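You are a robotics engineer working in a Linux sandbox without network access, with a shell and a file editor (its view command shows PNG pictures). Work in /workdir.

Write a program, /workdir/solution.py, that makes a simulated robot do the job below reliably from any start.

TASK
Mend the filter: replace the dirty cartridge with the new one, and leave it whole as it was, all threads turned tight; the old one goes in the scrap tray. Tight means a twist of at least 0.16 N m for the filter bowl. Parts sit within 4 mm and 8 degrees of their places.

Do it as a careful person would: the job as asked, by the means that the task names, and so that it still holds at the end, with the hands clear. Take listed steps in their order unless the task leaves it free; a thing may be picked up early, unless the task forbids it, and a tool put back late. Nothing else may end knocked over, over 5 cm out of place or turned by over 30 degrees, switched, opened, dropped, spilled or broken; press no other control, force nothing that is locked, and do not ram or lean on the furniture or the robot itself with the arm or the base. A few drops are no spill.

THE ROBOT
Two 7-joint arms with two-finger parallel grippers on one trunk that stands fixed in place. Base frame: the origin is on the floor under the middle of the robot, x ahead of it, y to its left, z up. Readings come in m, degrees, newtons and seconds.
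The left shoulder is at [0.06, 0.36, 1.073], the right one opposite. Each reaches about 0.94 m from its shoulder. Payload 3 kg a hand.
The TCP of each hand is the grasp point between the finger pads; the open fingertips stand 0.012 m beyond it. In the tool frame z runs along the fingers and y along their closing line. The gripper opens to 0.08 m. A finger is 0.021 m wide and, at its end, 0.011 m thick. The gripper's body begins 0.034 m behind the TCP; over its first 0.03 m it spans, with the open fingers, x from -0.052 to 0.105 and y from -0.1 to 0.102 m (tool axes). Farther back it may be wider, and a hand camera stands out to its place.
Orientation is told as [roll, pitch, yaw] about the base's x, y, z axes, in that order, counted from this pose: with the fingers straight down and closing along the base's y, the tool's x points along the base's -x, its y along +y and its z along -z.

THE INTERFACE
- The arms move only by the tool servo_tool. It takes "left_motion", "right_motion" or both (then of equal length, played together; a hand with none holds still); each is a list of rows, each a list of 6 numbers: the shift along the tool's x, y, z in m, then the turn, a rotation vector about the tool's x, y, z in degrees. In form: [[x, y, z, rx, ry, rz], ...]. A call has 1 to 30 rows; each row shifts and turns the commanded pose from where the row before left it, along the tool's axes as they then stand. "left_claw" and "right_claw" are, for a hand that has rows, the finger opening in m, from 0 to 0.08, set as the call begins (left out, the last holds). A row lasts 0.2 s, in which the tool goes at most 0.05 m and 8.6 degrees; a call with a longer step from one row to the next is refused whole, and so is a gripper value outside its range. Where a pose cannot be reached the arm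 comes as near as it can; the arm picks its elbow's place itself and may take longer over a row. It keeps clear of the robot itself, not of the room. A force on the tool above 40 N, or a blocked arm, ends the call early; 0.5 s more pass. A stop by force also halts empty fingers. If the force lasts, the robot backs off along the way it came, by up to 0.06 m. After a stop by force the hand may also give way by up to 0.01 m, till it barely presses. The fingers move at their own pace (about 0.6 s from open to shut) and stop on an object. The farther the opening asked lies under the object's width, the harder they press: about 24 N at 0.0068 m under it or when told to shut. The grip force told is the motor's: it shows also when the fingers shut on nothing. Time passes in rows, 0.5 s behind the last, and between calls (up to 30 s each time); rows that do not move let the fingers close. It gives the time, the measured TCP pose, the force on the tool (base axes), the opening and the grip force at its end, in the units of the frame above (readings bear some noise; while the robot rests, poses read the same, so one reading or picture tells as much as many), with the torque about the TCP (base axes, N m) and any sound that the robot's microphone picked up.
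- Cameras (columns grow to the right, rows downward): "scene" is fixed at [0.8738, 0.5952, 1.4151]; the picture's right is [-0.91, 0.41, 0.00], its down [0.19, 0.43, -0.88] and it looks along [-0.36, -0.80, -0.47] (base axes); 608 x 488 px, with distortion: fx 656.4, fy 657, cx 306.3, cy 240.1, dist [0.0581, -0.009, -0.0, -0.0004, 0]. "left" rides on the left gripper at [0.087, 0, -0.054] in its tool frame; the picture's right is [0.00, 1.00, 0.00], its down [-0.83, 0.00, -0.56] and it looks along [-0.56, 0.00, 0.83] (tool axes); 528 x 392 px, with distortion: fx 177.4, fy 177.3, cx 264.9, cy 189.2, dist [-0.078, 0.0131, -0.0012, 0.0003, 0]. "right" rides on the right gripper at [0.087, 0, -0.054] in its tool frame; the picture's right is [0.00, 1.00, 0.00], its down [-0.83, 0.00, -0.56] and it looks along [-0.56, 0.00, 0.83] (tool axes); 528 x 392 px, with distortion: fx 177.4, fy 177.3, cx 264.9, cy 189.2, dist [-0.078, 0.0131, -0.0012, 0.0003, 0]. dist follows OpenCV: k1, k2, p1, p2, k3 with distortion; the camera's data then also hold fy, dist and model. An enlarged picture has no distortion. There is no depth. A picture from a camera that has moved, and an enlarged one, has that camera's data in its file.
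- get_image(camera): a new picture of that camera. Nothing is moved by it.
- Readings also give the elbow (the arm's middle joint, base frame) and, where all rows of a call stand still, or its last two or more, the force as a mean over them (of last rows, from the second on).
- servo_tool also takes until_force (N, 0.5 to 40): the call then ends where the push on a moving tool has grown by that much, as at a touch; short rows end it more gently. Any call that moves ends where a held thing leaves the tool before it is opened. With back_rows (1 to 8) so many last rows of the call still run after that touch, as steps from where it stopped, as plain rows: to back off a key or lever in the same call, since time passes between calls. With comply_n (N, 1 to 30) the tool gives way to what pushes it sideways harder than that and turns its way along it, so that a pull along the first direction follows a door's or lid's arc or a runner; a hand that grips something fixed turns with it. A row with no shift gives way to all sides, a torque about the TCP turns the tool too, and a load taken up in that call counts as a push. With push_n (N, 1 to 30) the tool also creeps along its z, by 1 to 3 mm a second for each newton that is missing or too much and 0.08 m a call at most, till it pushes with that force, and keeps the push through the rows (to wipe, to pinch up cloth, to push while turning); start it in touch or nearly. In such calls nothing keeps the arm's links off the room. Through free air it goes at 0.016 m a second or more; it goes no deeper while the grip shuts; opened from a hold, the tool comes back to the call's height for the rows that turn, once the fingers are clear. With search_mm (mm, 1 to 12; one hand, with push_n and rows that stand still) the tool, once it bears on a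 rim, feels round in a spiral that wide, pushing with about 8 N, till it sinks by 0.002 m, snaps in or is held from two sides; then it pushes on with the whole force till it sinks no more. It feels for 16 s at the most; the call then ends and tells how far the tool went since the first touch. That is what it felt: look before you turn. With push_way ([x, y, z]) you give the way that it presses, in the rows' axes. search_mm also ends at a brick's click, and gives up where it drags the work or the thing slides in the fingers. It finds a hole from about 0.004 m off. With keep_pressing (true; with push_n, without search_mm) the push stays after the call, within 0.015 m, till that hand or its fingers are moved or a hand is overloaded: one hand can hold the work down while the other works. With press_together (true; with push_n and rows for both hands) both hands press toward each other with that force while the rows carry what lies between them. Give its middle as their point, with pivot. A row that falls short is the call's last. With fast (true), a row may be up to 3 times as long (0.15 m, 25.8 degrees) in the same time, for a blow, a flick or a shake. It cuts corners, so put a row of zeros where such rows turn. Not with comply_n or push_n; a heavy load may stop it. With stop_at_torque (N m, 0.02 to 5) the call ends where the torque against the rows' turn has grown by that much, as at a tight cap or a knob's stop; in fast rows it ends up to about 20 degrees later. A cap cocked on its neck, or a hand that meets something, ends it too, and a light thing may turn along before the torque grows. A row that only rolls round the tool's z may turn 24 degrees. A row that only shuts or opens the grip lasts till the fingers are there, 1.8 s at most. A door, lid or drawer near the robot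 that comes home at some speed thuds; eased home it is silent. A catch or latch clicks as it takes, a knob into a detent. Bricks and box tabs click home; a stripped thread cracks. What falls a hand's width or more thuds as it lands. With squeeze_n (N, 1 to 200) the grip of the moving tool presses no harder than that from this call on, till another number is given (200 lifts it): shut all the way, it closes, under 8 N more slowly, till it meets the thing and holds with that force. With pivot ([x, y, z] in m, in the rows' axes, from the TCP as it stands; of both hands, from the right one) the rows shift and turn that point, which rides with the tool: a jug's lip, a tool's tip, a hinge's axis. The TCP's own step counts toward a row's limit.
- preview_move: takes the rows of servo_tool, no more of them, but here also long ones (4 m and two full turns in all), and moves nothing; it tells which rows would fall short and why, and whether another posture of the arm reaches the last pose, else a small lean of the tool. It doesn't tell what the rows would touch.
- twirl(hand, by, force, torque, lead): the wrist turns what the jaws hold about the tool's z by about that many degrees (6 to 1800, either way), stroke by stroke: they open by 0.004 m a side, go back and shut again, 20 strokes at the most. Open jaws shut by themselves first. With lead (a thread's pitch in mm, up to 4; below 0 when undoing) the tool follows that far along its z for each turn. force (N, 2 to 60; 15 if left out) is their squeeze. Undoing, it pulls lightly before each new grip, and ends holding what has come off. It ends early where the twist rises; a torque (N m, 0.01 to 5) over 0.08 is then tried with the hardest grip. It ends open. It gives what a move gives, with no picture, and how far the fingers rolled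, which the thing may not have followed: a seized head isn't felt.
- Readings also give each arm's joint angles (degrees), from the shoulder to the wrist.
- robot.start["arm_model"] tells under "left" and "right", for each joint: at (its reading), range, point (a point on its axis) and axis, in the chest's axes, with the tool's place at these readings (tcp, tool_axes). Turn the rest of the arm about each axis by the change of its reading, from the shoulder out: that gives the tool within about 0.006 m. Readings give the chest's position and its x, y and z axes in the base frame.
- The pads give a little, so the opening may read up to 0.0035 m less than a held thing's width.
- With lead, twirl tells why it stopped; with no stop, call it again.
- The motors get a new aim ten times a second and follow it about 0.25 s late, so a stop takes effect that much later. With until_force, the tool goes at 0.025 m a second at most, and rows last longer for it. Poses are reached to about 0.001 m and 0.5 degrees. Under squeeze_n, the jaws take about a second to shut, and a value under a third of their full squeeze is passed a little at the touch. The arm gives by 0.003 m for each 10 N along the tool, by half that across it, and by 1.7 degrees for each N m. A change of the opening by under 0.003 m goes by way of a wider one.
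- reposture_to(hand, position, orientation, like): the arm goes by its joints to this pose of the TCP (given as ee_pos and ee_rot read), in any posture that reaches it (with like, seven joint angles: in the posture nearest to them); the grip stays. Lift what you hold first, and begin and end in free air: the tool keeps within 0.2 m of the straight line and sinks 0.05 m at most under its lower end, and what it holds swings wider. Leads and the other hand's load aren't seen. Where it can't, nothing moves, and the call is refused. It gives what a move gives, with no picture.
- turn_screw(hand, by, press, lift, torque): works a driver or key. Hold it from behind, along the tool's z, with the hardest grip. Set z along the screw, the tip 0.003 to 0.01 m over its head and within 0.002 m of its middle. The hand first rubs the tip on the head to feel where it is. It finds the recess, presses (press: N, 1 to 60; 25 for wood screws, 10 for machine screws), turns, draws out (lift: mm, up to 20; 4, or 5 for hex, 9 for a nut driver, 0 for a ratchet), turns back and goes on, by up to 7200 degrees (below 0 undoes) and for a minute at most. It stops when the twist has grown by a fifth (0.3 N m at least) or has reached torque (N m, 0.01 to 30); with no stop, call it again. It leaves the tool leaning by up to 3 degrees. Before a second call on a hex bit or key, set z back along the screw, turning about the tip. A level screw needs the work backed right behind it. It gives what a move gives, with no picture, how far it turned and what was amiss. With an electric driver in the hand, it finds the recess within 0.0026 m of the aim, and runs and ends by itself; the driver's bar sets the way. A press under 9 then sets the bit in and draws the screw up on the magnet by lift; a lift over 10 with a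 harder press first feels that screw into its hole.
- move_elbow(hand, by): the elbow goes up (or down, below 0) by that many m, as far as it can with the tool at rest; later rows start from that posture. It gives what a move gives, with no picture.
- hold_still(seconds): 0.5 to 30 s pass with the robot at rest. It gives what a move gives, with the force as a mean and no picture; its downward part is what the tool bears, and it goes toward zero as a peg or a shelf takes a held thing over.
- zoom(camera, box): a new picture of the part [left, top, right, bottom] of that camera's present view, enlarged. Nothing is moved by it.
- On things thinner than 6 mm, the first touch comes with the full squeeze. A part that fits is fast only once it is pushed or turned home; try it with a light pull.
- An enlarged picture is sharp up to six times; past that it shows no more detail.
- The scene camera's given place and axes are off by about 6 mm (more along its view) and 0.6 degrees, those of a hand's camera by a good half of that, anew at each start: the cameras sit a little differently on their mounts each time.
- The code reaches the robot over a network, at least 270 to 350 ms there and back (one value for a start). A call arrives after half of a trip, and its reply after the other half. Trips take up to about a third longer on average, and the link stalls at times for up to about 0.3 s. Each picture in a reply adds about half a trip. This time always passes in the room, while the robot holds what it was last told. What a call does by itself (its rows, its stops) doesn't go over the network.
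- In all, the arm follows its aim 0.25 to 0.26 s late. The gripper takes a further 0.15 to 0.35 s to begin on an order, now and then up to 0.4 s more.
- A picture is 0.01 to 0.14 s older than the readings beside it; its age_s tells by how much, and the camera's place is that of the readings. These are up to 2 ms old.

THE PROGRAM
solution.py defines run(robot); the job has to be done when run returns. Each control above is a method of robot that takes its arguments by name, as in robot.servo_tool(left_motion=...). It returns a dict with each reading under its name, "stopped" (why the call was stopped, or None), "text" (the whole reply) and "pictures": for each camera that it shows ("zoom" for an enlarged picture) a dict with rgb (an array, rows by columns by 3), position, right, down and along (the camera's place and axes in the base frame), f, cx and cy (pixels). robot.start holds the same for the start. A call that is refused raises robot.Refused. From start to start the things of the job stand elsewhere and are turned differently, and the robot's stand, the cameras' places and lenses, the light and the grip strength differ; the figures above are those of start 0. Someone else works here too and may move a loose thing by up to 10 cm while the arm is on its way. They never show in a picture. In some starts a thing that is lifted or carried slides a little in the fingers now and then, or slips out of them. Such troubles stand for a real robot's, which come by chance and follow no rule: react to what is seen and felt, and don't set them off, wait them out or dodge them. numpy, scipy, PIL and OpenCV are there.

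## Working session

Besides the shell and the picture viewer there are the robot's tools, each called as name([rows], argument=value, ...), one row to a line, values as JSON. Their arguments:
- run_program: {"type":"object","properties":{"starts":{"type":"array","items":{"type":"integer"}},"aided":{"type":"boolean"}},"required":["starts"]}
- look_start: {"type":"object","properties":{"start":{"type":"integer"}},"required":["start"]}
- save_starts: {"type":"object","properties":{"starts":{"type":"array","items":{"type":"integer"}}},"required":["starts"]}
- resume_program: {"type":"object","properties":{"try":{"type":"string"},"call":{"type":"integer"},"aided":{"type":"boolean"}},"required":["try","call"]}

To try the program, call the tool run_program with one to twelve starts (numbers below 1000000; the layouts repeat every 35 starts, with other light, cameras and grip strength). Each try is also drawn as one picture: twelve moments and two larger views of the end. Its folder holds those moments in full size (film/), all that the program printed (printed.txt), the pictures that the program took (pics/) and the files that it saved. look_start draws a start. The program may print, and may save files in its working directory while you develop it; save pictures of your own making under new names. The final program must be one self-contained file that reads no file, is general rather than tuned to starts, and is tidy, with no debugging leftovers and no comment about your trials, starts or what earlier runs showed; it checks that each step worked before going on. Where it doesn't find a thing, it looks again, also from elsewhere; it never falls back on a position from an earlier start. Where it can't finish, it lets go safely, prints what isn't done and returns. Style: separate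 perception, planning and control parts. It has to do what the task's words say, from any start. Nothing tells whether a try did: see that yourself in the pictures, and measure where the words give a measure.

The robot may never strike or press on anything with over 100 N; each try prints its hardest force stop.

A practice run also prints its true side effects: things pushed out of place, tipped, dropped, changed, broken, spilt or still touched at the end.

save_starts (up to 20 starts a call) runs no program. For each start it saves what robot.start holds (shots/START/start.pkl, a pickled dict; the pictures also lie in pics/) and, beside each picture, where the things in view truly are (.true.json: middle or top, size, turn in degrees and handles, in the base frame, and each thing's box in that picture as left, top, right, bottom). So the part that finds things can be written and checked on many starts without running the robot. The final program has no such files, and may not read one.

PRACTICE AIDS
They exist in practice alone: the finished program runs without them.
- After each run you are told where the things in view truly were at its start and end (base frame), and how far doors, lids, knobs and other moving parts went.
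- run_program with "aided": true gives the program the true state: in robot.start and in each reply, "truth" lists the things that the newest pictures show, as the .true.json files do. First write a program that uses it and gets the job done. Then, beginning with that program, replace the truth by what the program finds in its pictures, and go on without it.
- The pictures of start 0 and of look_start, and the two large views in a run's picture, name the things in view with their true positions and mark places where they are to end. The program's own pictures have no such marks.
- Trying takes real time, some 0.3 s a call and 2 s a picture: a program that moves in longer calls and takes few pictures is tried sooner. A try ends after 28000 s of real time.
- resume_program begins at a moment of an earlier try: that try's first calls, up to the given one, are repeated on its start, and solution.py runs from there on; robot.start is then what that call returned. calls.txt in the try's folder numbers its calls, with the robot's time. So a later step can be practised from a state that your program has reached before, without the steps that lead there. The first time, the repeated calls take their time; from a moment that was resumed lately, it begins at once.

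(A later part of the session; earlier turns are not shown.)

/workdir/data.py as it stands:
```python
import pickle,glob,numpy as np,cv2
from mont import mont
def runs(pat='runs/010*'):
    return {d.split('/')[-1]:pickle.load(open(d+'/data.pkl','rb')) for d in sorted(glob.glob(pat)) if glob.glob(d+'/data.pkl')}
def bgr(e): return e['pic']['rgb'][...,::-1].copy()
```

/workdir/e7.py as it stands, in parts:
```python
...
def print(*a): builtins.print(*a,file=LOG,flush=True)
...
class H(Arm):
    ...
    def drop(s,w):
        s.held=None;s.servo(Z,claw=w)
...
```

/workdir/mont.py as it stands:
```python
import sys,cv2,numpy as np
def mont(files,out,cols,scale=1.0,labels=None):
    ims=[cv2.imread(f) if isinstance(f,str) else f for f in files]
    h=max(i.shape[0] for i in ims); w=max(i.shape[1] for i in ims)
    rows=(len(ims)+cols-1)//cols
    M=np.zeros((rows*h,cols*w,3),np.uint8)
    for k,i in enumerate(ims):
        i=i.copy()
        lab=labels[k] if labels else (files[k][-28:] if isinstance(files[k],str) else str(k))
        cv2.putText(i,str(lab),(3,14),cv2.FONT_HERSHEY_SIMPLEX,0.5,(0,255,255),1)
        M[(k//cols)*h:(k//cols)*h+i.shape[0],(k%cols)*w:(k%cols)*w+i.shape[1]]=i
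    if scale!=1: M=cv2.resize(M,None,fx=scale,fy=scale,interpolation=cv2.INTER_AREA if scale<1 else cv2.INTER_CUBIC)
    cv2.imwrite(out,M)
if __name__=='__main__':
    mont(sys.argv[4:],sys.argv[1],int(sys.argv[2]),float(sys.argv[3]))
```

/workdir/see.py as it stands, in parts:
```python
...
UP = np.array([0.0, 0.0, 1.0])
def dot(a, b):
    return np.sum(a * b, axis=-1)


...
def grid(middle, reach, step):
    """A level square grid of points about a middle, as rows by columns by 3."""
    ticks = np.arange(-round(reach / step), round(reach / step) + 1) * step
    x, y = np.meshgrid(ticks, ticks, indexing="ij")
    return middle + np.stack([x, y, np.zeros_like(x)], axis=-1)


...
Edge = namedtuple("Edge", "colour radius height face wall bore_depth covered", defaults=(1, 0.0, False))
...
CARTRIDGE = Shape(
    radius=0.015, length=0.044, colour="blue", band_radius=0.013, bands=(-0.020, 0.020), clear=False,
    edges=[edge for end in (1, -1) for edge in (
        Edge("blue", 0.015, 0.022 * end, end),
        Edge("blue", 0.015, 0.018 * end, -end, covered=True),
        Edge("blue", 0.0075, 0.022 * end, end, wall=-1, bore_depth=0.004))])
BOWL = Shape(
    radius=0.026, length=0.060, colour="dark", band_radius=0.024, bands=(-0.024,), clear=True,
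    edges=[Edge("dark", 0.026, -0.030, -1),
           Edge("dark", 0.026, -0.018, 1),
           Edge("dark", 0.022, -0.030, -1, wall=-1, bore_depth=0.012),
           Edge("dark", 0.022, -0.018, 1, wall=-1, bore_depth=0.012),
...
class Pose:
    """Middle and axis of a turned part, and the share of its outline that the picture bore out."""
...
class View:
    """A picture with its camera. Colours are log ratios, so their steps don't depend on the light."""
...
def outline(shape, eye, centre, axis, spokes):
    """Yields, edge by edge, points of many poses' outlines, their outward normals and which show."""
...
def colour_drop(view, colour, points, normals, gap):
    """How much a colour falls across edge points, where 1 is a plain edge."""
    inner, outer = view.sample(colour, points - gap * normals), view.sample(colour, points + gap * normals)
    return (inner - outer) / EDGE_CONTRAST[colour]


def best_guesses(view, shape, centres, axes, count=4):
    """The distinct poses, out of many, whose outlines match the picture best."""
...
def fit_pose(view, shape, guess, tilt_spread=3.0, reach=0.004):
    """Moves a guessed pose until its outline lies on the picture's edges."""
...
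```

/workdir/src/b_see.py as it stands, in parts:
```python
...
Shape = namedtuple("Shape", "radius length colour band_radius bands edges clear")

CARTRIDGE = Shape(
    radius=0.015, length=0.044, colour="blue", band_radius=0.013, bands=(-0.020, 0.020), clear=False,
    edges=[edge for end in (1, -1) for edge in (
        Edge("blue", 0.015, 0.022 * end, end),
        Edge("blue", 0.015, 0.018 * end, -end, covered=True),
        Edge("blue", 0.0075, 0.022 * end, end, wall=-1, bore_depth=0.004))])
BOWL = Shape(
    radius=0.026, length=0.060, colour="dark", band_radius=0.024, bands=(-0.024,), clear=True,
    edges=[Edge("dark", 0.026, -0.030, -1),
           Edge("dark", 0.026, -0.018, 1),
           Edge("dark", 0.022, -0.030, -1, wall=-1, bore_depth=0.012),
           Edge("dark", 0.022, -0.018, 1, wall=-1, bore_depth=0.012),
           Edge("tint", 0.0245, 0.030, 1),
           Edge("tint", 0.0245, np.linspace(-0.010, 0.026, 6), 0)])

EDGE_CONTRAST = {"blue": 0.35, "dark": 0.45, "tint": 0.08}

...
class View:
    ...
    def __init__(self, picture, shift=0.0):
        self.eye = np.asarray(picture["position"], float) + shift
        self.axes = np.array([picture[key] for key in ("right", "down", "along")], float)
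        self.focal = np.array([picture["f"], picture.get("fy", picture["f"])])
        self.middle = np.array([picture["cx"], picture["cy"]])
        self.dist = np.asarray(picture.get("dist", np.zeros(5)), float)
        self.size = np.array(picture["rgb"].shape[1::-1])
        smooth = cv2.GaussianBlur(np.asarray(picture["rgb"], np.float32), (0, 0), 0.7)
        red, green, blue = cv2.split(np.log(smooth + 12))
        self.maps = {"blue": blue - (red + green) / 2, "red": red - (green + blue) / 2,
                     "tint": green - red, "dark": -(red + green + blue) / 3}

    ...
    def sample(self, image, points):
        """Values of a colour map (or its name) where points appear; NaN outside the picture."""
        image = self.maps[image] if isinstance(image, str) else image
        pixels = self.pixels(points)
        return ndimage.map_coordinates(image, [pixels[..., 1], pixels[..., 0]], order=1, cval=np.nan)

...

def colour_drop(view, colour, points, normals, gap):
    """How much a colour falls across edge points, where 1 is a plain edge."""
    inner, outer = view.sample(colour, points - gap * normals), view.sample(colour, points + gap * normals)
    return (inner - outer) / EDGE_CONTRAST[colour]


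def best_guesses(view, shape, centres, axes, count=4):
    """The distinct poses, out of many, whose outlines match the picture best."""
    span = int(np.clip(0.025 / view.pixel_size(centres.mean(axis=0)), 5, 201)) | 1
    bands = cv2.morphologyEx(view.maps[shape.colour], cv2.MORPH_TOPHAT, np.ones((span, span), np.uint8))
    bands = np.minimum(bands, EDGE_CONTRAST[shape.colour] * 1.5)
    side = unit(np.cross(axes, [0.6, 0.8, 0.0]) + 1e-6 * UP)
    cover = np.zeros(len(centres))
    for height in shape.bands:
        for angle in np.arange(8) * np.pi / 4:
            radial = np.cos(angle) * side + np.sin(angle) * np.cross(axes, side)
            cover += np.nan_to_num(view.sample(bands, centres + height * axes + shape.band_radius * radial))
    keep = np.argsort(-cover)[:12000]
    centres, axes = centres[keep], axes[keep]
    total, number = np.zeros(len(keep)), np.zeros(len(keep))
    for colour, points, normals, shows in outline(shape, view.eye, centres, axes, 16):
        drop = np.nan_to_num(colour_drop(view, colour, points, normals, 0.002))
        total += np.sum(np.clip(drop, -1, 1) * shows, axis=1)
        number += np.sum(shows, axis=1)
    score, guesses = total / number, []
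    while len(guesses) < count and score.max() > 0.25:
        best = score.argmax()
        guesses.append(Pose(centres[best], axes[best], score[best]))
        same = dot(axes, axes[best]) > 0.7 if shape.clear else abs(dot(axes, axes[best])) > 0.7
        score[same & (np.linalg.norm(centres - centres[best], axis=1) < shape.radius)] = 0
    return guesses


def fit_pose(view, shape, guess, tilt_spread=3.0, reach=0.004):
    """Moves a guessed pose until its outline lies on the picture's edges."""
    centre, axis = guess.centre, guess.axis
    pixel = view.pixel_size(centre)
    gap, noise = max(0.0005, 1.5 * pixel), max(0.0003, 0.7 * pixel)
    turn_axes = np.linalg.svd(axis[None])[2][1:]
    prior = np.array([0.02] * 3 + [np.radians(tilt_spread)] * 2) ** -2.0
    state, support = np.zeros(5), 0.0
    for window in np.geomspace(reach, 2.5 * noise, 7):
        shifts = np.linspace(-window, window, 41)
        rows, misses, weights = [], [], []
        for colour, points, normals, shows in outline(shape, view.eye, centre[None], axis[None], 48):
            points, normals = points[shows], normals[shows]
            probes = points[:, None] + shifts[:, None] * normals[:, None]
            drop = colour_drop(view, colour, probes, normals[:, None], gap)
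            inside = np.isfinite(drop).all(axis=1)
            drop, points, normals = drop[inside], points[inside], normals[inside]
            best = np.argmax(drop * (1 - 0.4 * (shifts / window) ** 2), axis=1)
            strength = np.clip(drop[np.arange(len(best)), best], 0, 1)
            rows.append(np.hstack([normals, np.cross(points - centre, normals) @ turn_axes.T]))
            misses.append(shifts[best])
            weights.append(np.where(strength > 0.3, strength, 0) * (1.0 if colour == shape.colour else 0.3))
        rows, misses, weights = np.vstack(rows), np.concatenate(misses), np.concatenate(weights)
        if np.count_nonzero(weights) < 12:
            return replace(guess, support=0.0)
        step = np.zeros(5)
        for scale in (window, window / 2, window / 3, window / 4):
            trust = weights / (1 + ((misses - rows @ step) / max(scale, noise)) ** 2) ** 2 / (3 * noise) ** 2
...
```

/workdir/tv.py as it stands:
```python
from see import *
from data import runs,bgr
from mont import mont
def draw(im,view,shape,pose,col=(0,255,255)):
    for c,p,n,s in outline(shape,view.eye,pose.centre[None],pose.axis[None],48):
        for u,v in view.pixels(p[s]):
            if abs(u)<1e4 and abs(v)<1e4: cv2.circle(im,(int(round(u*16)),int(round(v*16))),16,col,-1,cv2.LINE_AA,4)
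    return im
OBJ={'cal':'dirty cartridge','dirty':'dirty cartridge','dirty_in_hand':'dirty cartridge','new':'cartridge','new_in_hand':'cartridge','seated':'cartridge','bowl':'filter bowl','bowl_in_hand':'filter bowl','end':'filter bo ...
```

View /workdir/v/a.png

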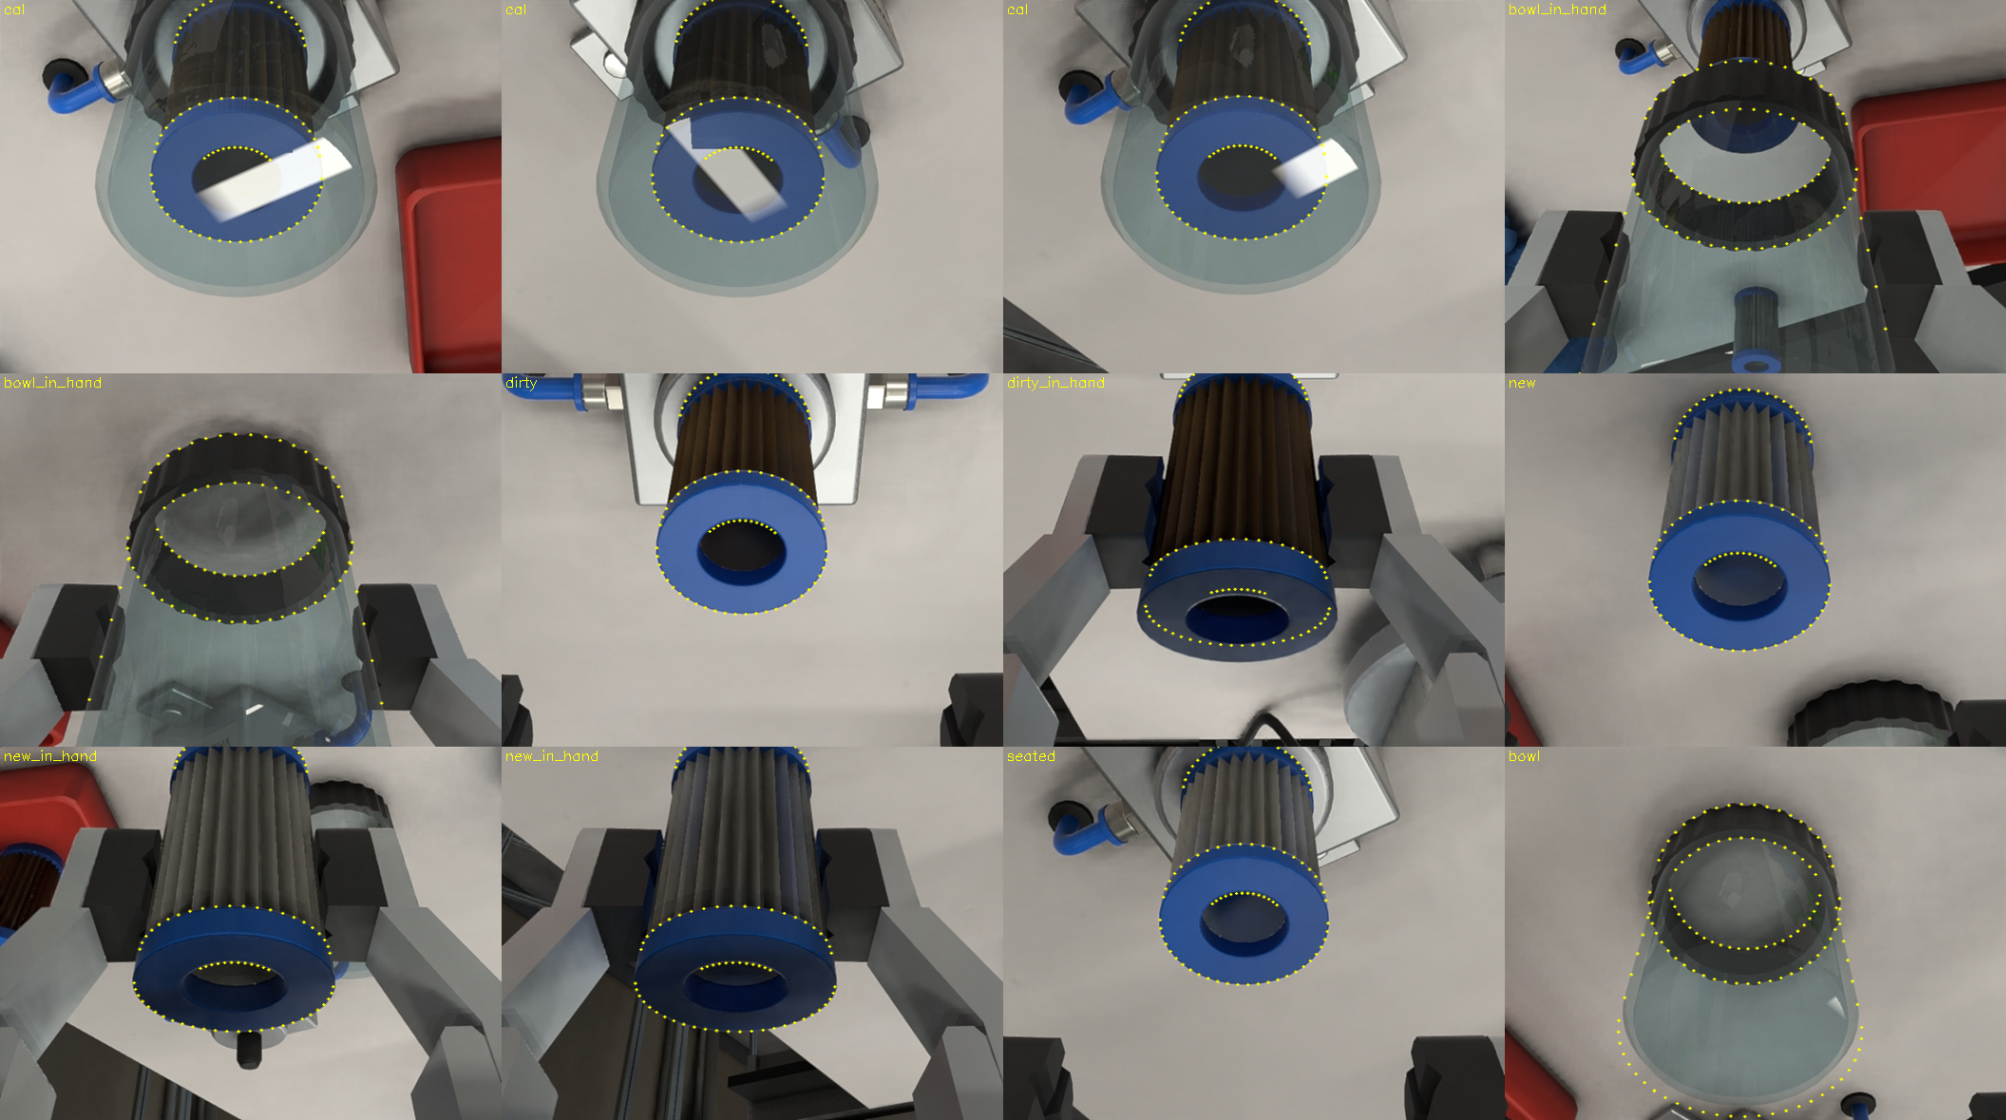

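```bash
cd /workdir && cat > dims.py <<'E'
import sys,time
from tv import *
import see
from scipy.sparse import lil_matrix
from scipy.sparse.linalg import lsqr
R=runs()
def shapes(d):
    C=CARTRIDGE._replace(edges=[edge for end in (1, -1) for edge in (
        Edge("blue", d[0], d[1] * end, end),
        Edge("blue", d[0], d[2] * end, -end, covered=True),
        Edge("blue", d[3], d[1] * end, end, wall=-1, bore_depth=0.004))])
    B=BOWL._replace(edges=[Edge("dark", d[4], -0.030, -1),
           Edge("dark", d[4], d[5], 1),
           Edge("dark", d[6], -0.030, -1, wall=-1, bore_depth=0.012),
           Edge("dark", d[6], d[5], 1, wall=-1, bore_depth=0.012),
           Edge("tint", d[7], 0.030, 1),
           Edge("tint", d[8], np.linspace(-0.010, 0.02, 6), 0)])
    return C,B
d=np.array([0.0153,0.022,0.018,0.0075,0.026,-0.018,0.022,0.022,0.0242])
views={}
for it in range(3):
    C,B=shapes(d);items=[]
    for si,(k,D) in enumerate(R.items()):
        off=None
        for i,e in enumerate(D):
            if e['tag'] not in OBJ or e['tag']=='end':continue
            n=OBJ[e['tag']];sh=B if 'bowl' in n else C
            if e['truth'][n]['tilt']>0:continue
            v=views.setdefault((k,i),View(e['pic']));c=np.array(e['truth'][n]['centre'])
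            if off is None:
                G=np.concatenate([grid(c+[0,0,dz],0.012,0.002).reshape(-1,3) for dz in (-0.004,0,0.004)])
                g=best_guesses(v,sh,G,np.tile(UP,(len(G),1)),1)[0]
            else:g=Pose(c+e['R']@off,UP)
            f=fit_pose(v,sh,g,reach=0.004 if off is None else 0.002)
            if off is None: off=e['R'].T@(f.centre-c)
            if f.support<0.7: continue
            rows=[];ms=[];Js=[]
            base=list(outline(sh,v.eye,f.centre[None],f.axis[None],48))
            pert=[list(outline(shapes(d+np.eye(9)[j]*1e-5)['bowl' in n],v.eye,f.centre[None],f.axis[None],48)) for j in range(9)]
            sft=np.linspace(-0.0012,0.0012,49)
            for ei,(col,p,nn,s) in enumerate(base):
                J=np.stack([dot(pert[j][ei][1]-p,nn)[s]/1e-5 for j in range(9)],1)
                p=p[s];nn=nn[s]
                dr=colour_drop(v,col,p[:,None]+sft[:,None]*nn[:,None],nn[:,None],0.0004)
                ok=np.isfinite(dr).all(1)&(np.nan_to_num(dr).max(1)>0.4)
                b=np.nan_to_num(dr).argmax(1);ok&=(b>0)&(b<48)
                rows.append(np.hstack([nn,np.cross(p-f.centre,nn)[:,:2]])[ok]);ms.append(sft[b][ok]);Js.append(J[ok])
            items.append((si,e,f,c,np.vstack(rows),np.concatenate(ms),np.vstack(Js),v))
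    N=9+6*len(R)+5*len(items);H=np.zeros((N,N));g=np.zeros(N)
    def add(idx,A,b,w):
        H[np.ix_(idx,idx)]+=(A.T*w)@A;g[idx]+=(A.T*w)@b
    for j,(si,e,f,c,A,m,J,v) in enumerate(items):
        pi=list(range(9+6*len(R)+5*j,9+6*len(R)+5*j+5));ci=list(range(9+6*si,9+6*si+6))
        add(list(range(9))+pi,np.hstack([J,A]),m,1/(1+(m/0.0004)**2)**2/0.0008**2)
        r=f.centre-v.eye;S=np.array([[0,-r[2],r[1]],[r[2],0,-r[0]],[-r[1],r[0],0]])
        b=c-f.centre
        add(pi[:3]+ci,np.hstack([np.eye(3),-e['R'],S@e['R']]),b,np.ones(3)/0.0006**2)
    for si in range(len(R)):
        add(list(range(9+6*si,9+6*si+6)),np.eye(6),np.zeros(6),np.array([0.01]*3+[0.007]*3)**-2.)
    add([1],np.eye(1),np.array([0.022-d[1]]),np.array([1/0.0002**2]))
    x=np.linalg.solve(H+1e-6*np.eye(N),g);d=d+x[:9]
    print(len(items),(d*1000).round(2))
print((x[9:9+6*len(R)].reshape(-1,6)*[1000,1000,1000,57,57,57]).round(1))
E
python dims.py
```

```text
152 [ 15.42  22.04  18.13   7.69  25.99 -17.46  22.14  21.83  24.52]
152 [ 15.42  22.06  18.16   7.72  25.98 -17.3   22.16  21.74  24.58]
152 [ 15.42  22.06  18.17   7.73  25.98 -17.24  22.17  21.69  24.59]
[[ 3.6 -2.7 -3.3  0.   0.3  0. ]
 [ 2.2 -2.1  0.2  0.2  0.1  0. ]
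 [ 0.3 -1.4 -1.3 -0.1 -0.   0. ]
 [ 0.2  2.2  0.4 -0.   0.1  0. ]
 [-2.4  3.6 -1.3 -0.2  0.2  0. ]
 [ 2.  -2.1 -1.4  0.1 -0.1  0. ]
 [ 3.7 -0.1 -6.  -0.2  0.1  0. ]
 [ 3.7  3.7  1.5 -0.2  0.1 -0. ]
 [-5.1  1.7  5.2  0.1  0.1 -0. ]
 [-0.2  1.3  0.2  0.   0.  -0. ]
 [ 3.3 -0.2 -7.6  0.1  0.1 -0. ]
 [ 1.  -1.3 -0.8  0.1 -0.  -0. ]]
```

```bash
cd /workdir && python - <<'E'
s=open('src/b_see.py').read()
a=s.index('CARTRIDGE = Shape(');b=s.index('EDGE_CONTRAST')
s=s[:a]+'''CARTRIDGE = Shape(
    radius=0.0154, length=0.044, colour="blue", band_radius=0.013, bands=(-0.020, 0.020), clear=False,
    edges=[edge for end in (1, -1) for edge in (
        Edge("blue", 0.0154, 0.022 * end, end),
        Edge("blue", 0.0154, 0.018 * end, -end, covered=True),
        Edge("blue", 0.0077, 0.022 * end, end, wall=-1, bore_depth=0.004))])
BOWL = Shape(
    radius=0.026, length=0.060, colour="dark", band_radius=0.024, bands=(-0.024,), clear=True,
    edges=[Edge("dark", 0.026, -0.030, -1),
           Edge("dark", 0.026, -0.0173, 1),
           Edge("dark", 0.0222, -0.030, -1, wall=-1, bore_depth=0.0127),
           Edge("dark", 0.0222, -0.0173, 1, wall=-1, bore_depth=0.0127),
           Edge("tint", 0.0245, 0.027, 1),
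           Edge("tint", 0.0245, np.linspace(-0.010, 0.024, 8), 0)])

'''+s[b:]
open('src/b_see.py','w').write(s)
E
cat src/a_head.py src/b_see.py > see.py
cat >> tv.py <<'E'
def offset(D):
    o=[]
    for e in D:
        if e['tag'] in('cal','dirty'):
            v=View(e['pic']);c=np.array(e['truth']['dirty cartridge']['centre'])
            G=np.concatenate([grid(c+[0,0,dz],0.012,0.002).reshape(-1,3) for dz in (-0.008,-0.004,0,0.004,0.008)])
            f=fit_pose(v,CARTRIDGE,best_guesses(v,CARTRIDGE,G,np.tile(UP,(len(G),1)),1)[0]);o.append(e['R'].T@(c-f.centre))
    return np.mean(o,0)
E
cat > /tmp/a.py <<'E'
import sys,time;sys.path.insert(0,'/workdir')
from tv import *
R=runs();bad=[];lab=[]
for k,D in R.items():
    off=offset(D);out=[]
    for e in D:
        if 'in_hand' not in e['tag']:continue
        n=OBJ[e['tag']];sh=BOWL if 'bowl' in n else CARTRIDGE
        v=View(e['pic'],e['R']@off);c=np.array(e['truth'][n]['centre'])
        C=[];A=[]
        for t in (-10,-5,0,5,10):
            a=e['R']@np.array([np.sin(np.radians(t)),0,-np.cos(np.radians(t))])
            for x in np.arange(-0.006,0.0061,0.002):
                for z in np.arange(-0.002,0.036,0.002): C.append(e['p']+e['R']@[x,0,0]-z*a);A.append(a)
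        G=best_guesses(v,sh,np.array(C),np.array(A),3)
        F=[fit_pose(v,sh,g,reach=0.003) for g in G]
        if not F: print(k,e['tag'],'none');bad.append(bgr(e));lab.append(k);continue
        f=max(F,key=lambda f:f.support);err=e['R'].T@(f.centre-c)*1000
        out.append(f"{e['tag'][:3]} {len(G)} {G[0].support:.2f} {np.abs(err).max():.1f} {f.tilt:.1f}/{e['truth'][n]['tilt']} {f.support:.2f}")
        if np.abs(err).max()>1.6 or f.support<0.7: bad.append(draw(bgr(e),v,sh,f));lab.append(k+str(err.round(1)))
    print(k[9:],' | '.join(out))
if bad:mont(bad[:12],'v/a.png',4,0.95,lab)
print(len(bad))
E
python /tmp/a.py
```

```text
1 bow 1 0.64 1.6 0.7/0 0.87 | bow 1 0.83 0.6 0.3/0 0.98 | dir 1 0.71 4.0 3.7/0 0.73 | new 1 0.84 0.6 1.2/0 1.00 | new 1 0.79 0.7 1.6/0 1.00 | bow 1 0.76 1.3 0.6/0 0.87
17 bow 1 0.57 2.5 3.8/0 0.72 | bow 1 0.84 0.2 0.4/0 0.99 | dir 1 0.74 0.6 0.4/0 1.00 | new 1 0.83 1.0 0.7/0 1.00 | new 2 0.77 1.8 1.2/0 1.00 | bow 1 0.73 0.8 1.0/0 0.92
2 bow 1 0.61 4.0 6.7/0 0.63 | bow 1 0.77 0.6 0.2/0 0.98 | dir 1 0.77 0.3 0.6/0 1.00 | new 1 0.84 0.8 0.9/0 1.00 | new 1 0.85 0.8 0.4/0 1.00 | bow 1 0.71 1.2 0.5/0 0.92
22 bow 1 0.76 1.2 0.9/0 0.86 | bow 1 0.77 0.7 0.1/0 0.93 | dir 1 0.72 4.5 2.9/0 0.71 | new 1 0.84 0.8 0.5/0 1.00 | new 2 0.85 0.1 1.2/0 1.00 | bow 1 0.98 0.4 1.1/1 0.85
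26 bow 1 0.53 1.0 1.2/0 0.83 | bow 1 0.83 1.2 0.6/0 0.97 | dir 1 0.82 0.3 0.7/0 1.00 | new 1 0.90 0.4 7.2/7 1.00 | new 1 0.92 0.8 7.2/7 1.00
28 bow 1 0.71 0.7 1.1/0 0.85 | bow 1 0.81 0.5 0.2/0 0.97 | dir 1 0.74 2.8 5.1/0 0.67 | new 1 0.85 1.2 0.6/0 1.00 | new 1 0.85 0.9 0.7/0 1.00 | bow 1 0.75 1.0 0.7/0 0.87
3 bow 1 0.72 1.6 0.8/0 0.85 | bow 1 0.82 0.9 0.3/0 0.95 | dir 1 0.78 3.5 2.9/0 0.74 | new 1 0.85 1.1 0.3/0 1.00 | new 1 0.82 1.9 1.1/0 0.97 | bow 1 0.74 0.7 0.5/0 0.90
30 bow 1 0.76 0.8 0.7/0 0.90 | bow 1 0.75 0.8 0.5/0 0.96 | dir 2 0.69 0.5 0.6/0 1.00 | new 1 0.79 1.2 1.1/0 1.00 | new 1 0.79 0.8 0.3/0 1.00 | bow 1 0.96 0.3 0.2/0 0.85
33 bow 1 0.62 1.0 0.1/0 0.79 | bow 1 0.84 0.6 0.2/0 0.99 | dir 1 0.83 0.8 0.2/0 1.00 | new 1 0.83 1.3 0.1/0 1.00 | new 2 0.85 0.6 0.6/0 1.00 | bow 1 0.67 1.2 0.3/0 0.80
4 bow 1 0.56 2.4 4.4/0 0.66 | bow 1 0.81 0.3 0.3/0 0.95 | dir 1 0.74 4.1 3.1/0 0.74 | new 1 0.85 0.4 1.0/0 1.00 | new 1 0.85 0.4 1.3/0 1.00 | bow 1 0.72 0.9 1.7/0 0.90
5 bow 2 0.58 0.7 0.4/0 0.85 | bow 1 0.71 1.6 0.2/0 0.99 | dir 1 0.77 3.4 2.8/0 0.76 | new 1 0.78 1.0 0.4/0 1.00 | new 1 0.82 1.3 0.5/0 1.00 | bow 1 0.69 1.2 0.8/0 0.90
8 bow 1 0.76 0.7 1.3/0 0.86 | bow 1 0.82 0.7 0.4/0 0.99 | dir 1 0.80 4.1 3.2/0 0.71 | new 1 0.85 0.4 0.7/0 1.00 | new 1 0.85 0.6 0.9/0 1.00 | bow 1 0.85 1.1 1.3/0 0.94
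12
```

View /workdir/v/a.png

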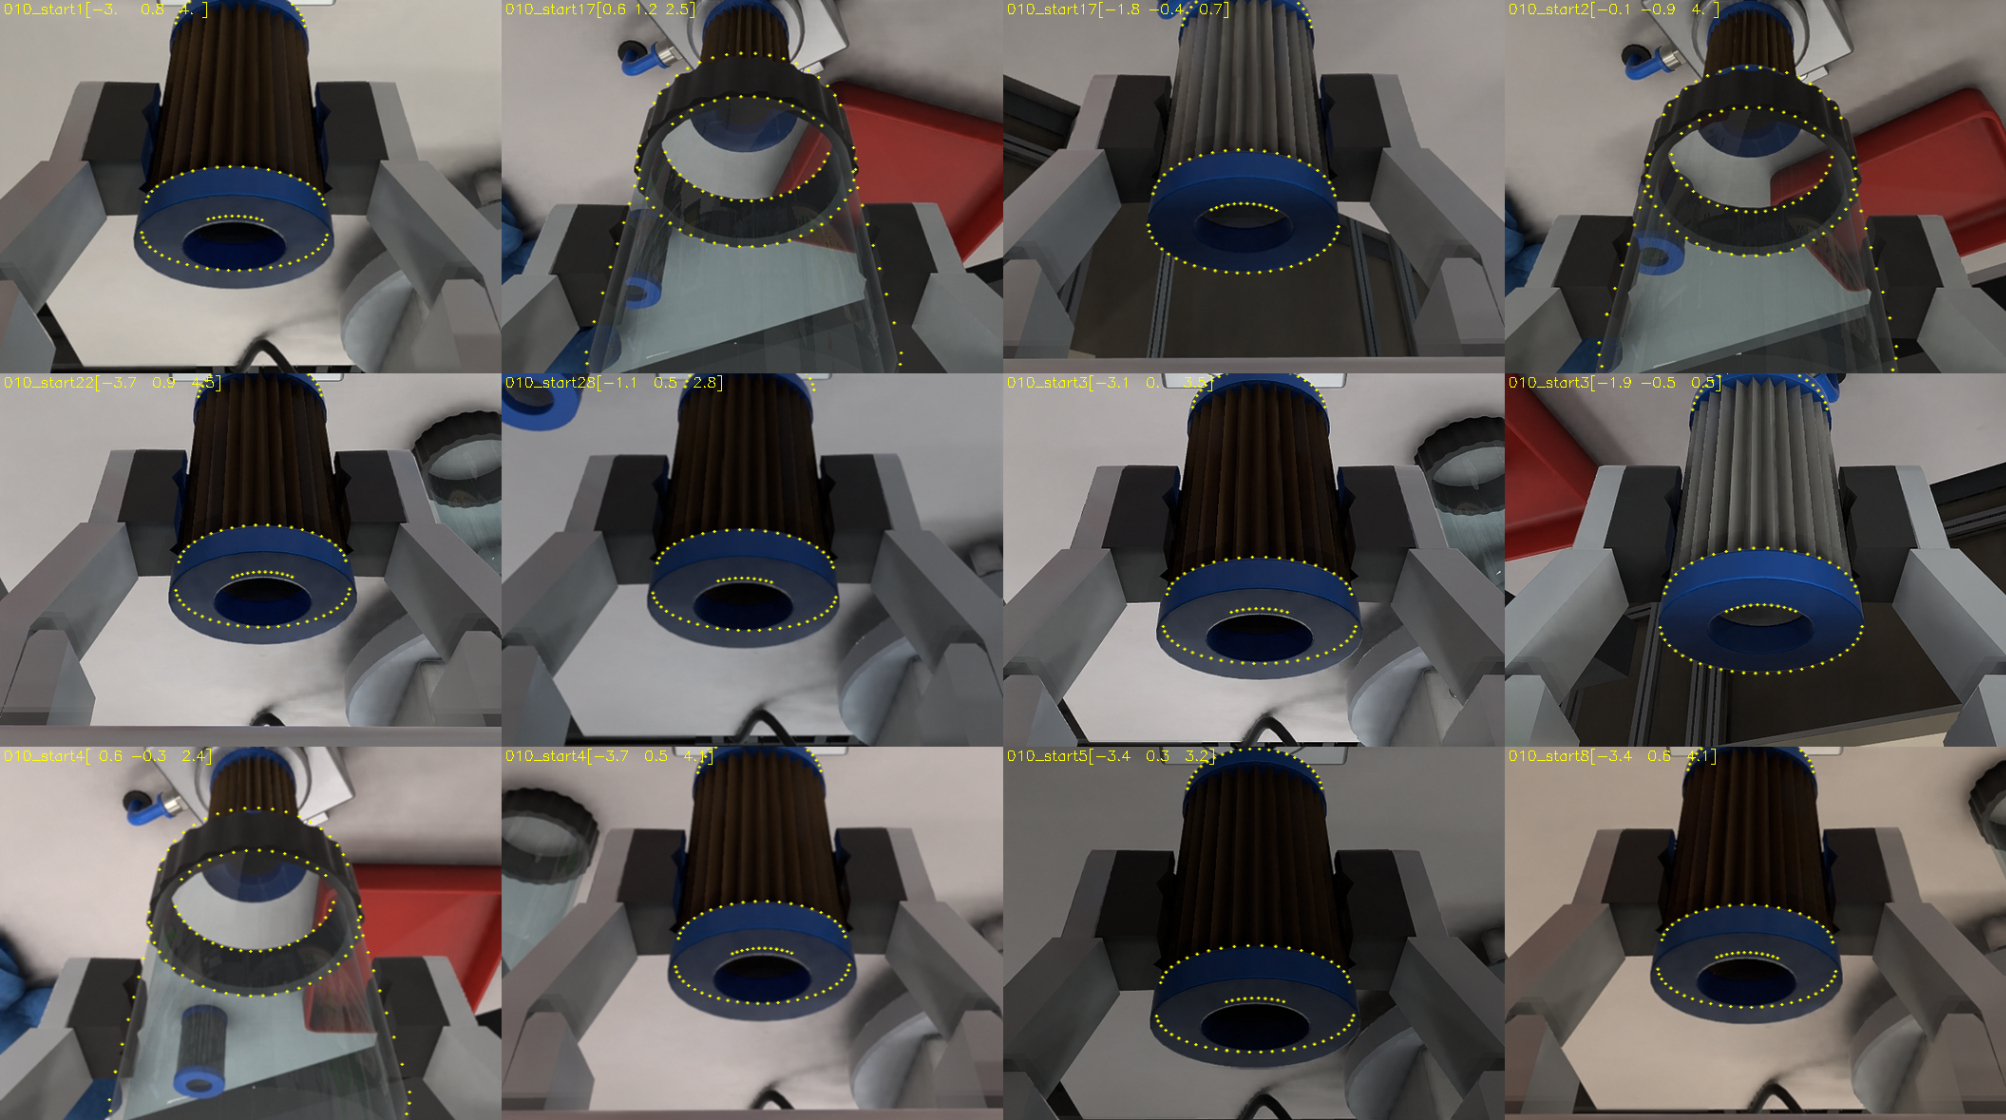

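```bash
cd /workdir && python - <<'E'
s=open('src/b_see.py').read()
s=s.replace('''            best = np.argmax(drop * (1 - 0.4 * (shifts / window) ** 2), axis=1)
            strength = np.clip(drop[np.arange(len(best)), best], 0, 1)
''','''            peaks = np.clip(drop, 0, 1) * (drop >= ndimage.maximum_filter1d(drop, 9, axis=1))
            best = np.argmax(np.minimum(peaks, 0.6) * (1 - 0.6 * abs(shifts / window)), axis=1)
            strength = peaks[np.arange(len(best)), best]
''')
s=s.replace('def best_guesses(view, shape, centres, axes, count=4):','def best_guesses(view, shape, centres, axes, count, spacing):')
s=s.replace('centres[best], axis=1) < shape.radius)','centres[best], axis=1) < spacing)')
open('src/b_see.py','w').write(s)
E
cat src/a_head.py src/b_see.py > see.py
sed -i 's/np.tile(UP,(len(G),1)),1)/np.tile(UP,(len(G),1)),1,0.01)/' tv.py
sed -i 's/np.array(A),3)/np.array(A),5,0.0025)/' /tmp/a.py; python /tmp/a.py
```

```text
1 bow 5 0.64 1.3 0.3/0 0.89 | bow 5 0.83 0.6 0.4/0 0.96 | dir 5 0.71 0.9 0.3/0 1.00 | new 5 0.84 0.6 1.1/0 1.00 | new 5 0.79 0.8 1.8/0 1.00 | bow 5 0.75 1.4 0.3/0 0.89
17 bow 5 0.56 2.6 3.8/0 0.65 | bow 5 0.84 0.2 0.4/0 0.98 | dir 5 0.74 0.6 0.4/0 1.00 | new 5 0.83 1.2 0.7/0 1.00 | new 5 0.77 2.3 1.3/0 1.00 | bow 5 0.73 0.8 0.9/0 0.91
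2 bow 5 0.61 0.9 0.4/0 0.80 | bow 5 0.77 0.7 0.7/0 0.98 | dir 5 0.77 0.3 0.6/0 1.00 | new 5 0.84 0.7 0.8/0 1.00 | new 5 0.85 0.8 0.4/0 1.00 | bow 5 0.72 1.3 1.4/0 0.92
22 bow 5 0.76 1.3 0.8/0 0.86 | bow 5 0.76 0.9 0.1/0 0.90 | dir 5 0.73 1.7 2.1/0 1.00 | new 5 0.85 1.5 1.7/0 1.00 | new 5 0.84 0.2 0.9/0 1.00 | bow 5 0.98 0.6 0.7/1 0.82
26 bow 5 0.53 1.1 1.3/0 0.80 | bow 5 0.83 1.0 0.5/0 0.94 | dir 5 0.82 0.3 0.9/0 1.00 | new 5 0.90 0.4 7.2/7 1.00 | new 5 0.92 0.8 7.1/7 1.00
28 bow 5 0.71 0.8 1.2/0 0.78 | bow 5 0.81 0.7 0.2/0 0.96 | dir 5 0.74 0.6 0.3/0 1.00 | new 5 0.85 1.2 0.6/0 1.00 | new 5 0.85 0.9 0.6/0 1.00 | bow 5 0.75 1.1 0.7/0 0.87
3 bow 5 0.72 1.1 0.6/0 0.81 | bow 5 0.82 0.3 0.7/0 0.95 | dir 5 0.78 0.3 0.6/0 1.00 | new 5 0.85 1.0 0.2/0 1.00 | new 5 0.82 2.7 1.4/0 0.99 | bow 5 0.74 0.8 0.8/0 0.85
30 bow 5 0.76 0.8 0.1/0 0.84 | bow 5 0.75 0.9 0.3/0 0.96 | dir 5 0.69 0.5 0.6/0 1.00 | new 5 0.79 1.2 0.3/0 1.00 | new 5 0.79 0.9 0.3/0 1.00 | bow 5 0.96 0.4 0.2/0 0.83
33 bow 5 0.62 1.1 0.9/0 0.79 | bow 5 0.84 0.8 0.2/0 0.97 | dir 5 0.83 0.7 0.3/0 1.00 | new 5 0.83 1.3 0.5/0 1.00 | new 5 0.85 0.6 0.6/0 1.00 | bow 5 0.67 1.5 0.4/0 0.75
4 bow 5 0.56 0.9 0.7/0 0.78 | bow 5 0.80 1.0 1.0/0 0.95 | dir 5 0.74 0.4 0.6/0 0.99 | new 5 0.85 0.4 0.9/0 1.00 | new 5 0.85 1.5 1.9/0 1.00 | bow 5 0.72 0.9 1.8/0 0.85
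5 bow 5 0.58 0.5 0.5/0 0.86 | bow 5 0.70 1.6 0.2/0 0.99 | dir 5 0.78 0.6 0.6/0 1.00 | new 5 0.79 1.1 0.3/0 1.00 | new 5 0.80 1.4 0.2/0 1.00 | bow 5 0.70 1.4 0.8/0 0.89
8 bow 5 0.75 0.7 1.2/0 0.79 | bow 5 0.82 0.5 0.4/0 0.99 | dir 5 0.80 0.9 1.2/0 0.99 | new 5 0.85 1.6 1.2/0 0.99 | new 5 0.85 0.5 0.7/0 1.00 | bow 5 0.85 0.3 0.1/0 0.91
4
```

```bash
cd /workdir && python - <<'E'
s=open('src/b_see.py').read()
s=s.replace('''            drop = colour_drop(view, colour, probes, normals[:, None], gap)
            inside = np.isfinite(drop).all(axis=1)
            drop, points, normals = drop[inside], points[inside], normals[inside]
            peaks = np.clip(drop, 0, 1) * (drop >= ndimage.maximum_filter1d(drop, 9, axis=1))
''','''            drop = colour_drop(view, colour, probes, normals[:, None], 2 * gap)
            change = sum(step_across(view, layer, probes, normals[:, None], gap) ** 2 for layer in view.layers)
            inside = np.isfinite(drop).all(axis=1)
            drop, change, points, normals = drop[inside], change[inside], points[inside], normals[inside]
            peaks = np.clip(drop, 0, 1) * (change >= ndimage.maximum_filter1d(change, 9, axis=1))
''')
s=s.replace('''def colour_drop(view, colour, points, normals, gap):
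    """How much a colour falls across edge points, where 1 is a plain edge."""
    inner, outer = view.sample(colour, points - gap * normals), view.sample(colour, points + gap * normals)
    return (inner - outer) / EDGE_CONTRAST[colour]
''','''def step_across(view, image, points, normals, gap):
    return view.sample(image, points - gap * normals) - view.sample(image, points + gap * normals)


def colour_drop(view, colour, points, normals, gap):
    """How much a colour falls across edge points, where 1 is a plain edge."""
    return step_across(view, view.maps[colour], points, normals, gap) / EDGE_CONTRAST[colour]
''')
s=s.replace("        red, green, blue = cv2.split","        self.layers = cv2.split(smooth)\n        red, green, blue = cv2.split")
s=s.replace("gap, noise = max(0.0005, 1.5 * pixel)","gap, noise = max(0.0003, pixel)")
open('src/b_see.py','w').write(s)
E
cat src/a_head.py src/b_see.py > see.py
python - <<'E'
s=open('/workdir/dims.py').read()
s=s.replace("np.tile(UP,(len(G),1)),1)[0]","np.tile(UP,(len(G),1)),1,0.01)[0]")
s=s.replace("b=np.nan_to_num(dr).argmax(1)","ch=sum(step_across(v,l,p[:,None]+sft[:,None]*nn[:,None],nn[:,None],0.0003)**2 for l in v.layers);b=np.nan_to_num(ch*(dr>0.2)).argmax(1)")
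s=s.replace('Edge("tint", d[7], 0.030, 1)','Edge("tint", d[7], 0.027, 1)').replace("0.022,0.022,0.0242]","0.022,0.024,0.0242]").replace("range(3):\n    C,B","range(2):\n    C,B")
open('/workdir/dims.py','w').write(s)
E
python dims.py | head -2; python /tmp/a.py
```

```text
150 [ 15.43  21.91  17.5    8.06  25.99 -17.55  22.06  24.15  24.45]
152 [ 15.44  21.95  17.52   8.1   26.02 -17.37  22.1   24.21  24.57]
1 bow 5 0.63 1.8 0.5/0 0.87 | bow 5 0.81 0.5 0.4/0 0.97 | dir 5 0.73 0.9 0.1/0 0.99 | new 5 0.83 0.4 0.4/0 1.00 | new 5 0.80 0.7 0.7/0 1.00 | bow 5 0.74 1.9 0.4/0 0.88
17 bow 5 0.56 2.9 3.6/0 0.68 | bow 5 0.84 0.5 0.4/0 1.00 | dir 5 0.75 0.6 0.2/0 1.00 | new 5 0.84 1.0 0.2/0 1.00 | new 5 0.81 1.5 0.3/0 1.00 | bow 5 0.73 0.9 0.3/0 0.90
2 bow 5 0.59 0.9 0.3/0 0.74 | bow 5 0.77 0.6 0.1/0 0.97 | dir 5 0.77 0.4 0.5/0 1.00 | new 5 0.84 0.9 0.3/0 1.00 | new 5 0.85 1.2 0.1/0 1.00 | bow 5 0.68 1.2 0.2/0 0.90
22 bow 5 0.76 1.6 0.6/0 0.87 | bow 5 0.77 1.2 0.1/0 0.94 | dir 5 0.74 0.8 1.0/0 1.00 | new 5 0.84 1.2 0.2/0 1.00 | new 5 0.85 0.4 0.4/0 1.00 | bow 5 0.98 0.9 0.9/1 0.86
26 bow 5 0.53 1.2 1.0/0 0.77 | bow 5 0.82 1.3 0.4/0 0.95 | dir 5 0.83 0.5 0.6/0 1.00 | new 5 0.88 0.5 7.1/7 1.00 | new 5 0.92 0.8 7.1/7 0.99
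28 bow 5 0.72 0.7 0.6/0 0.81 | bow 5 0.82 0.9 0.5/0 0.96 | dir 5 0.74 0.6 0.4/0 1.00 | new 5 0.83 1.5 0.3/0 1.00 | new 5 0.85 1.1 0.3/0 1.00 | bow 5 0.75 1.0 0.7/0 0.88
3 bow 5 0.73 1.4 0.5/0 0.84 | bow 5 0.81 0.8 0.6/0 0.97 | dir 5 0.77 0.8 0.3/0 1.00 | new 5 0.85 0.8 0.1/0 1.00 | new 5 0.78 1.3 0.9/0 0.96 | bow 5 0.75 1.3 0.5/0 0.89
30 bow 5 0.76 0.9 0.3/0 0.86 | bow 5 0.75 1.5 0.2/0 0.96 | dir 5 0.69 0.5 0.4/0 1.00 | new 5 0.79 1.2 0.5/0 1.00 | new 5 0.79 1.1 0.8/0 1.00 | bow 5 0.97 0.9 0.9/0 0.86
33 bow 5 0.59 1.5 0.2/0 0.78 | bow 5 0.82 1.1 0.3/0 1.00 | dir 5 0.84 0.8 0.1/0 1.00 | new 5 0.83 1.3 0.2/0 1.00 | new 5 0.85 0.6 0.2/0 1.00 | bow 5 0.69 1.8 0.2/0 0.74
4 bow 5 0.55 1.2 0.4/0 0.75 | bow 5 0.79 0.4 0.3/0 0.93 | dir 5 0.73 0.4 0.4/0 1.00 | new 5 0.79 0.6 0.3/0 1.00 | new 5 0.82 0.0 0.7/0 1.00 | bow 5 0.72 0.8 0.2/0 0.86
5 bow 5 0.59 0.5 0.4/0 0.85 | bow 5 0.70 1.6 0.7/0 0.99 | dir 5 0.78 0.9 0.5/0 1.00 | new 5 0.79 1.2 0.7/0 1.00 | new 5 0.80 1.7 0.5/0 1.00 | bow 5 0.70 0.7 0.6/0 0.90
8 bow 5 0.75 0.2 1.5/0 0.75 | bow 5 0.82 1.0 0.5/0 0.97 | dir 5 0.80 0.8 0.1/0 1.00 | new 5 0.85 0.8 0.1/0 1.00 | new 5 0.85 0.5 0.2/0 1.00 | bow 5 0.84 0.6 0.4/0 0.90
6
```

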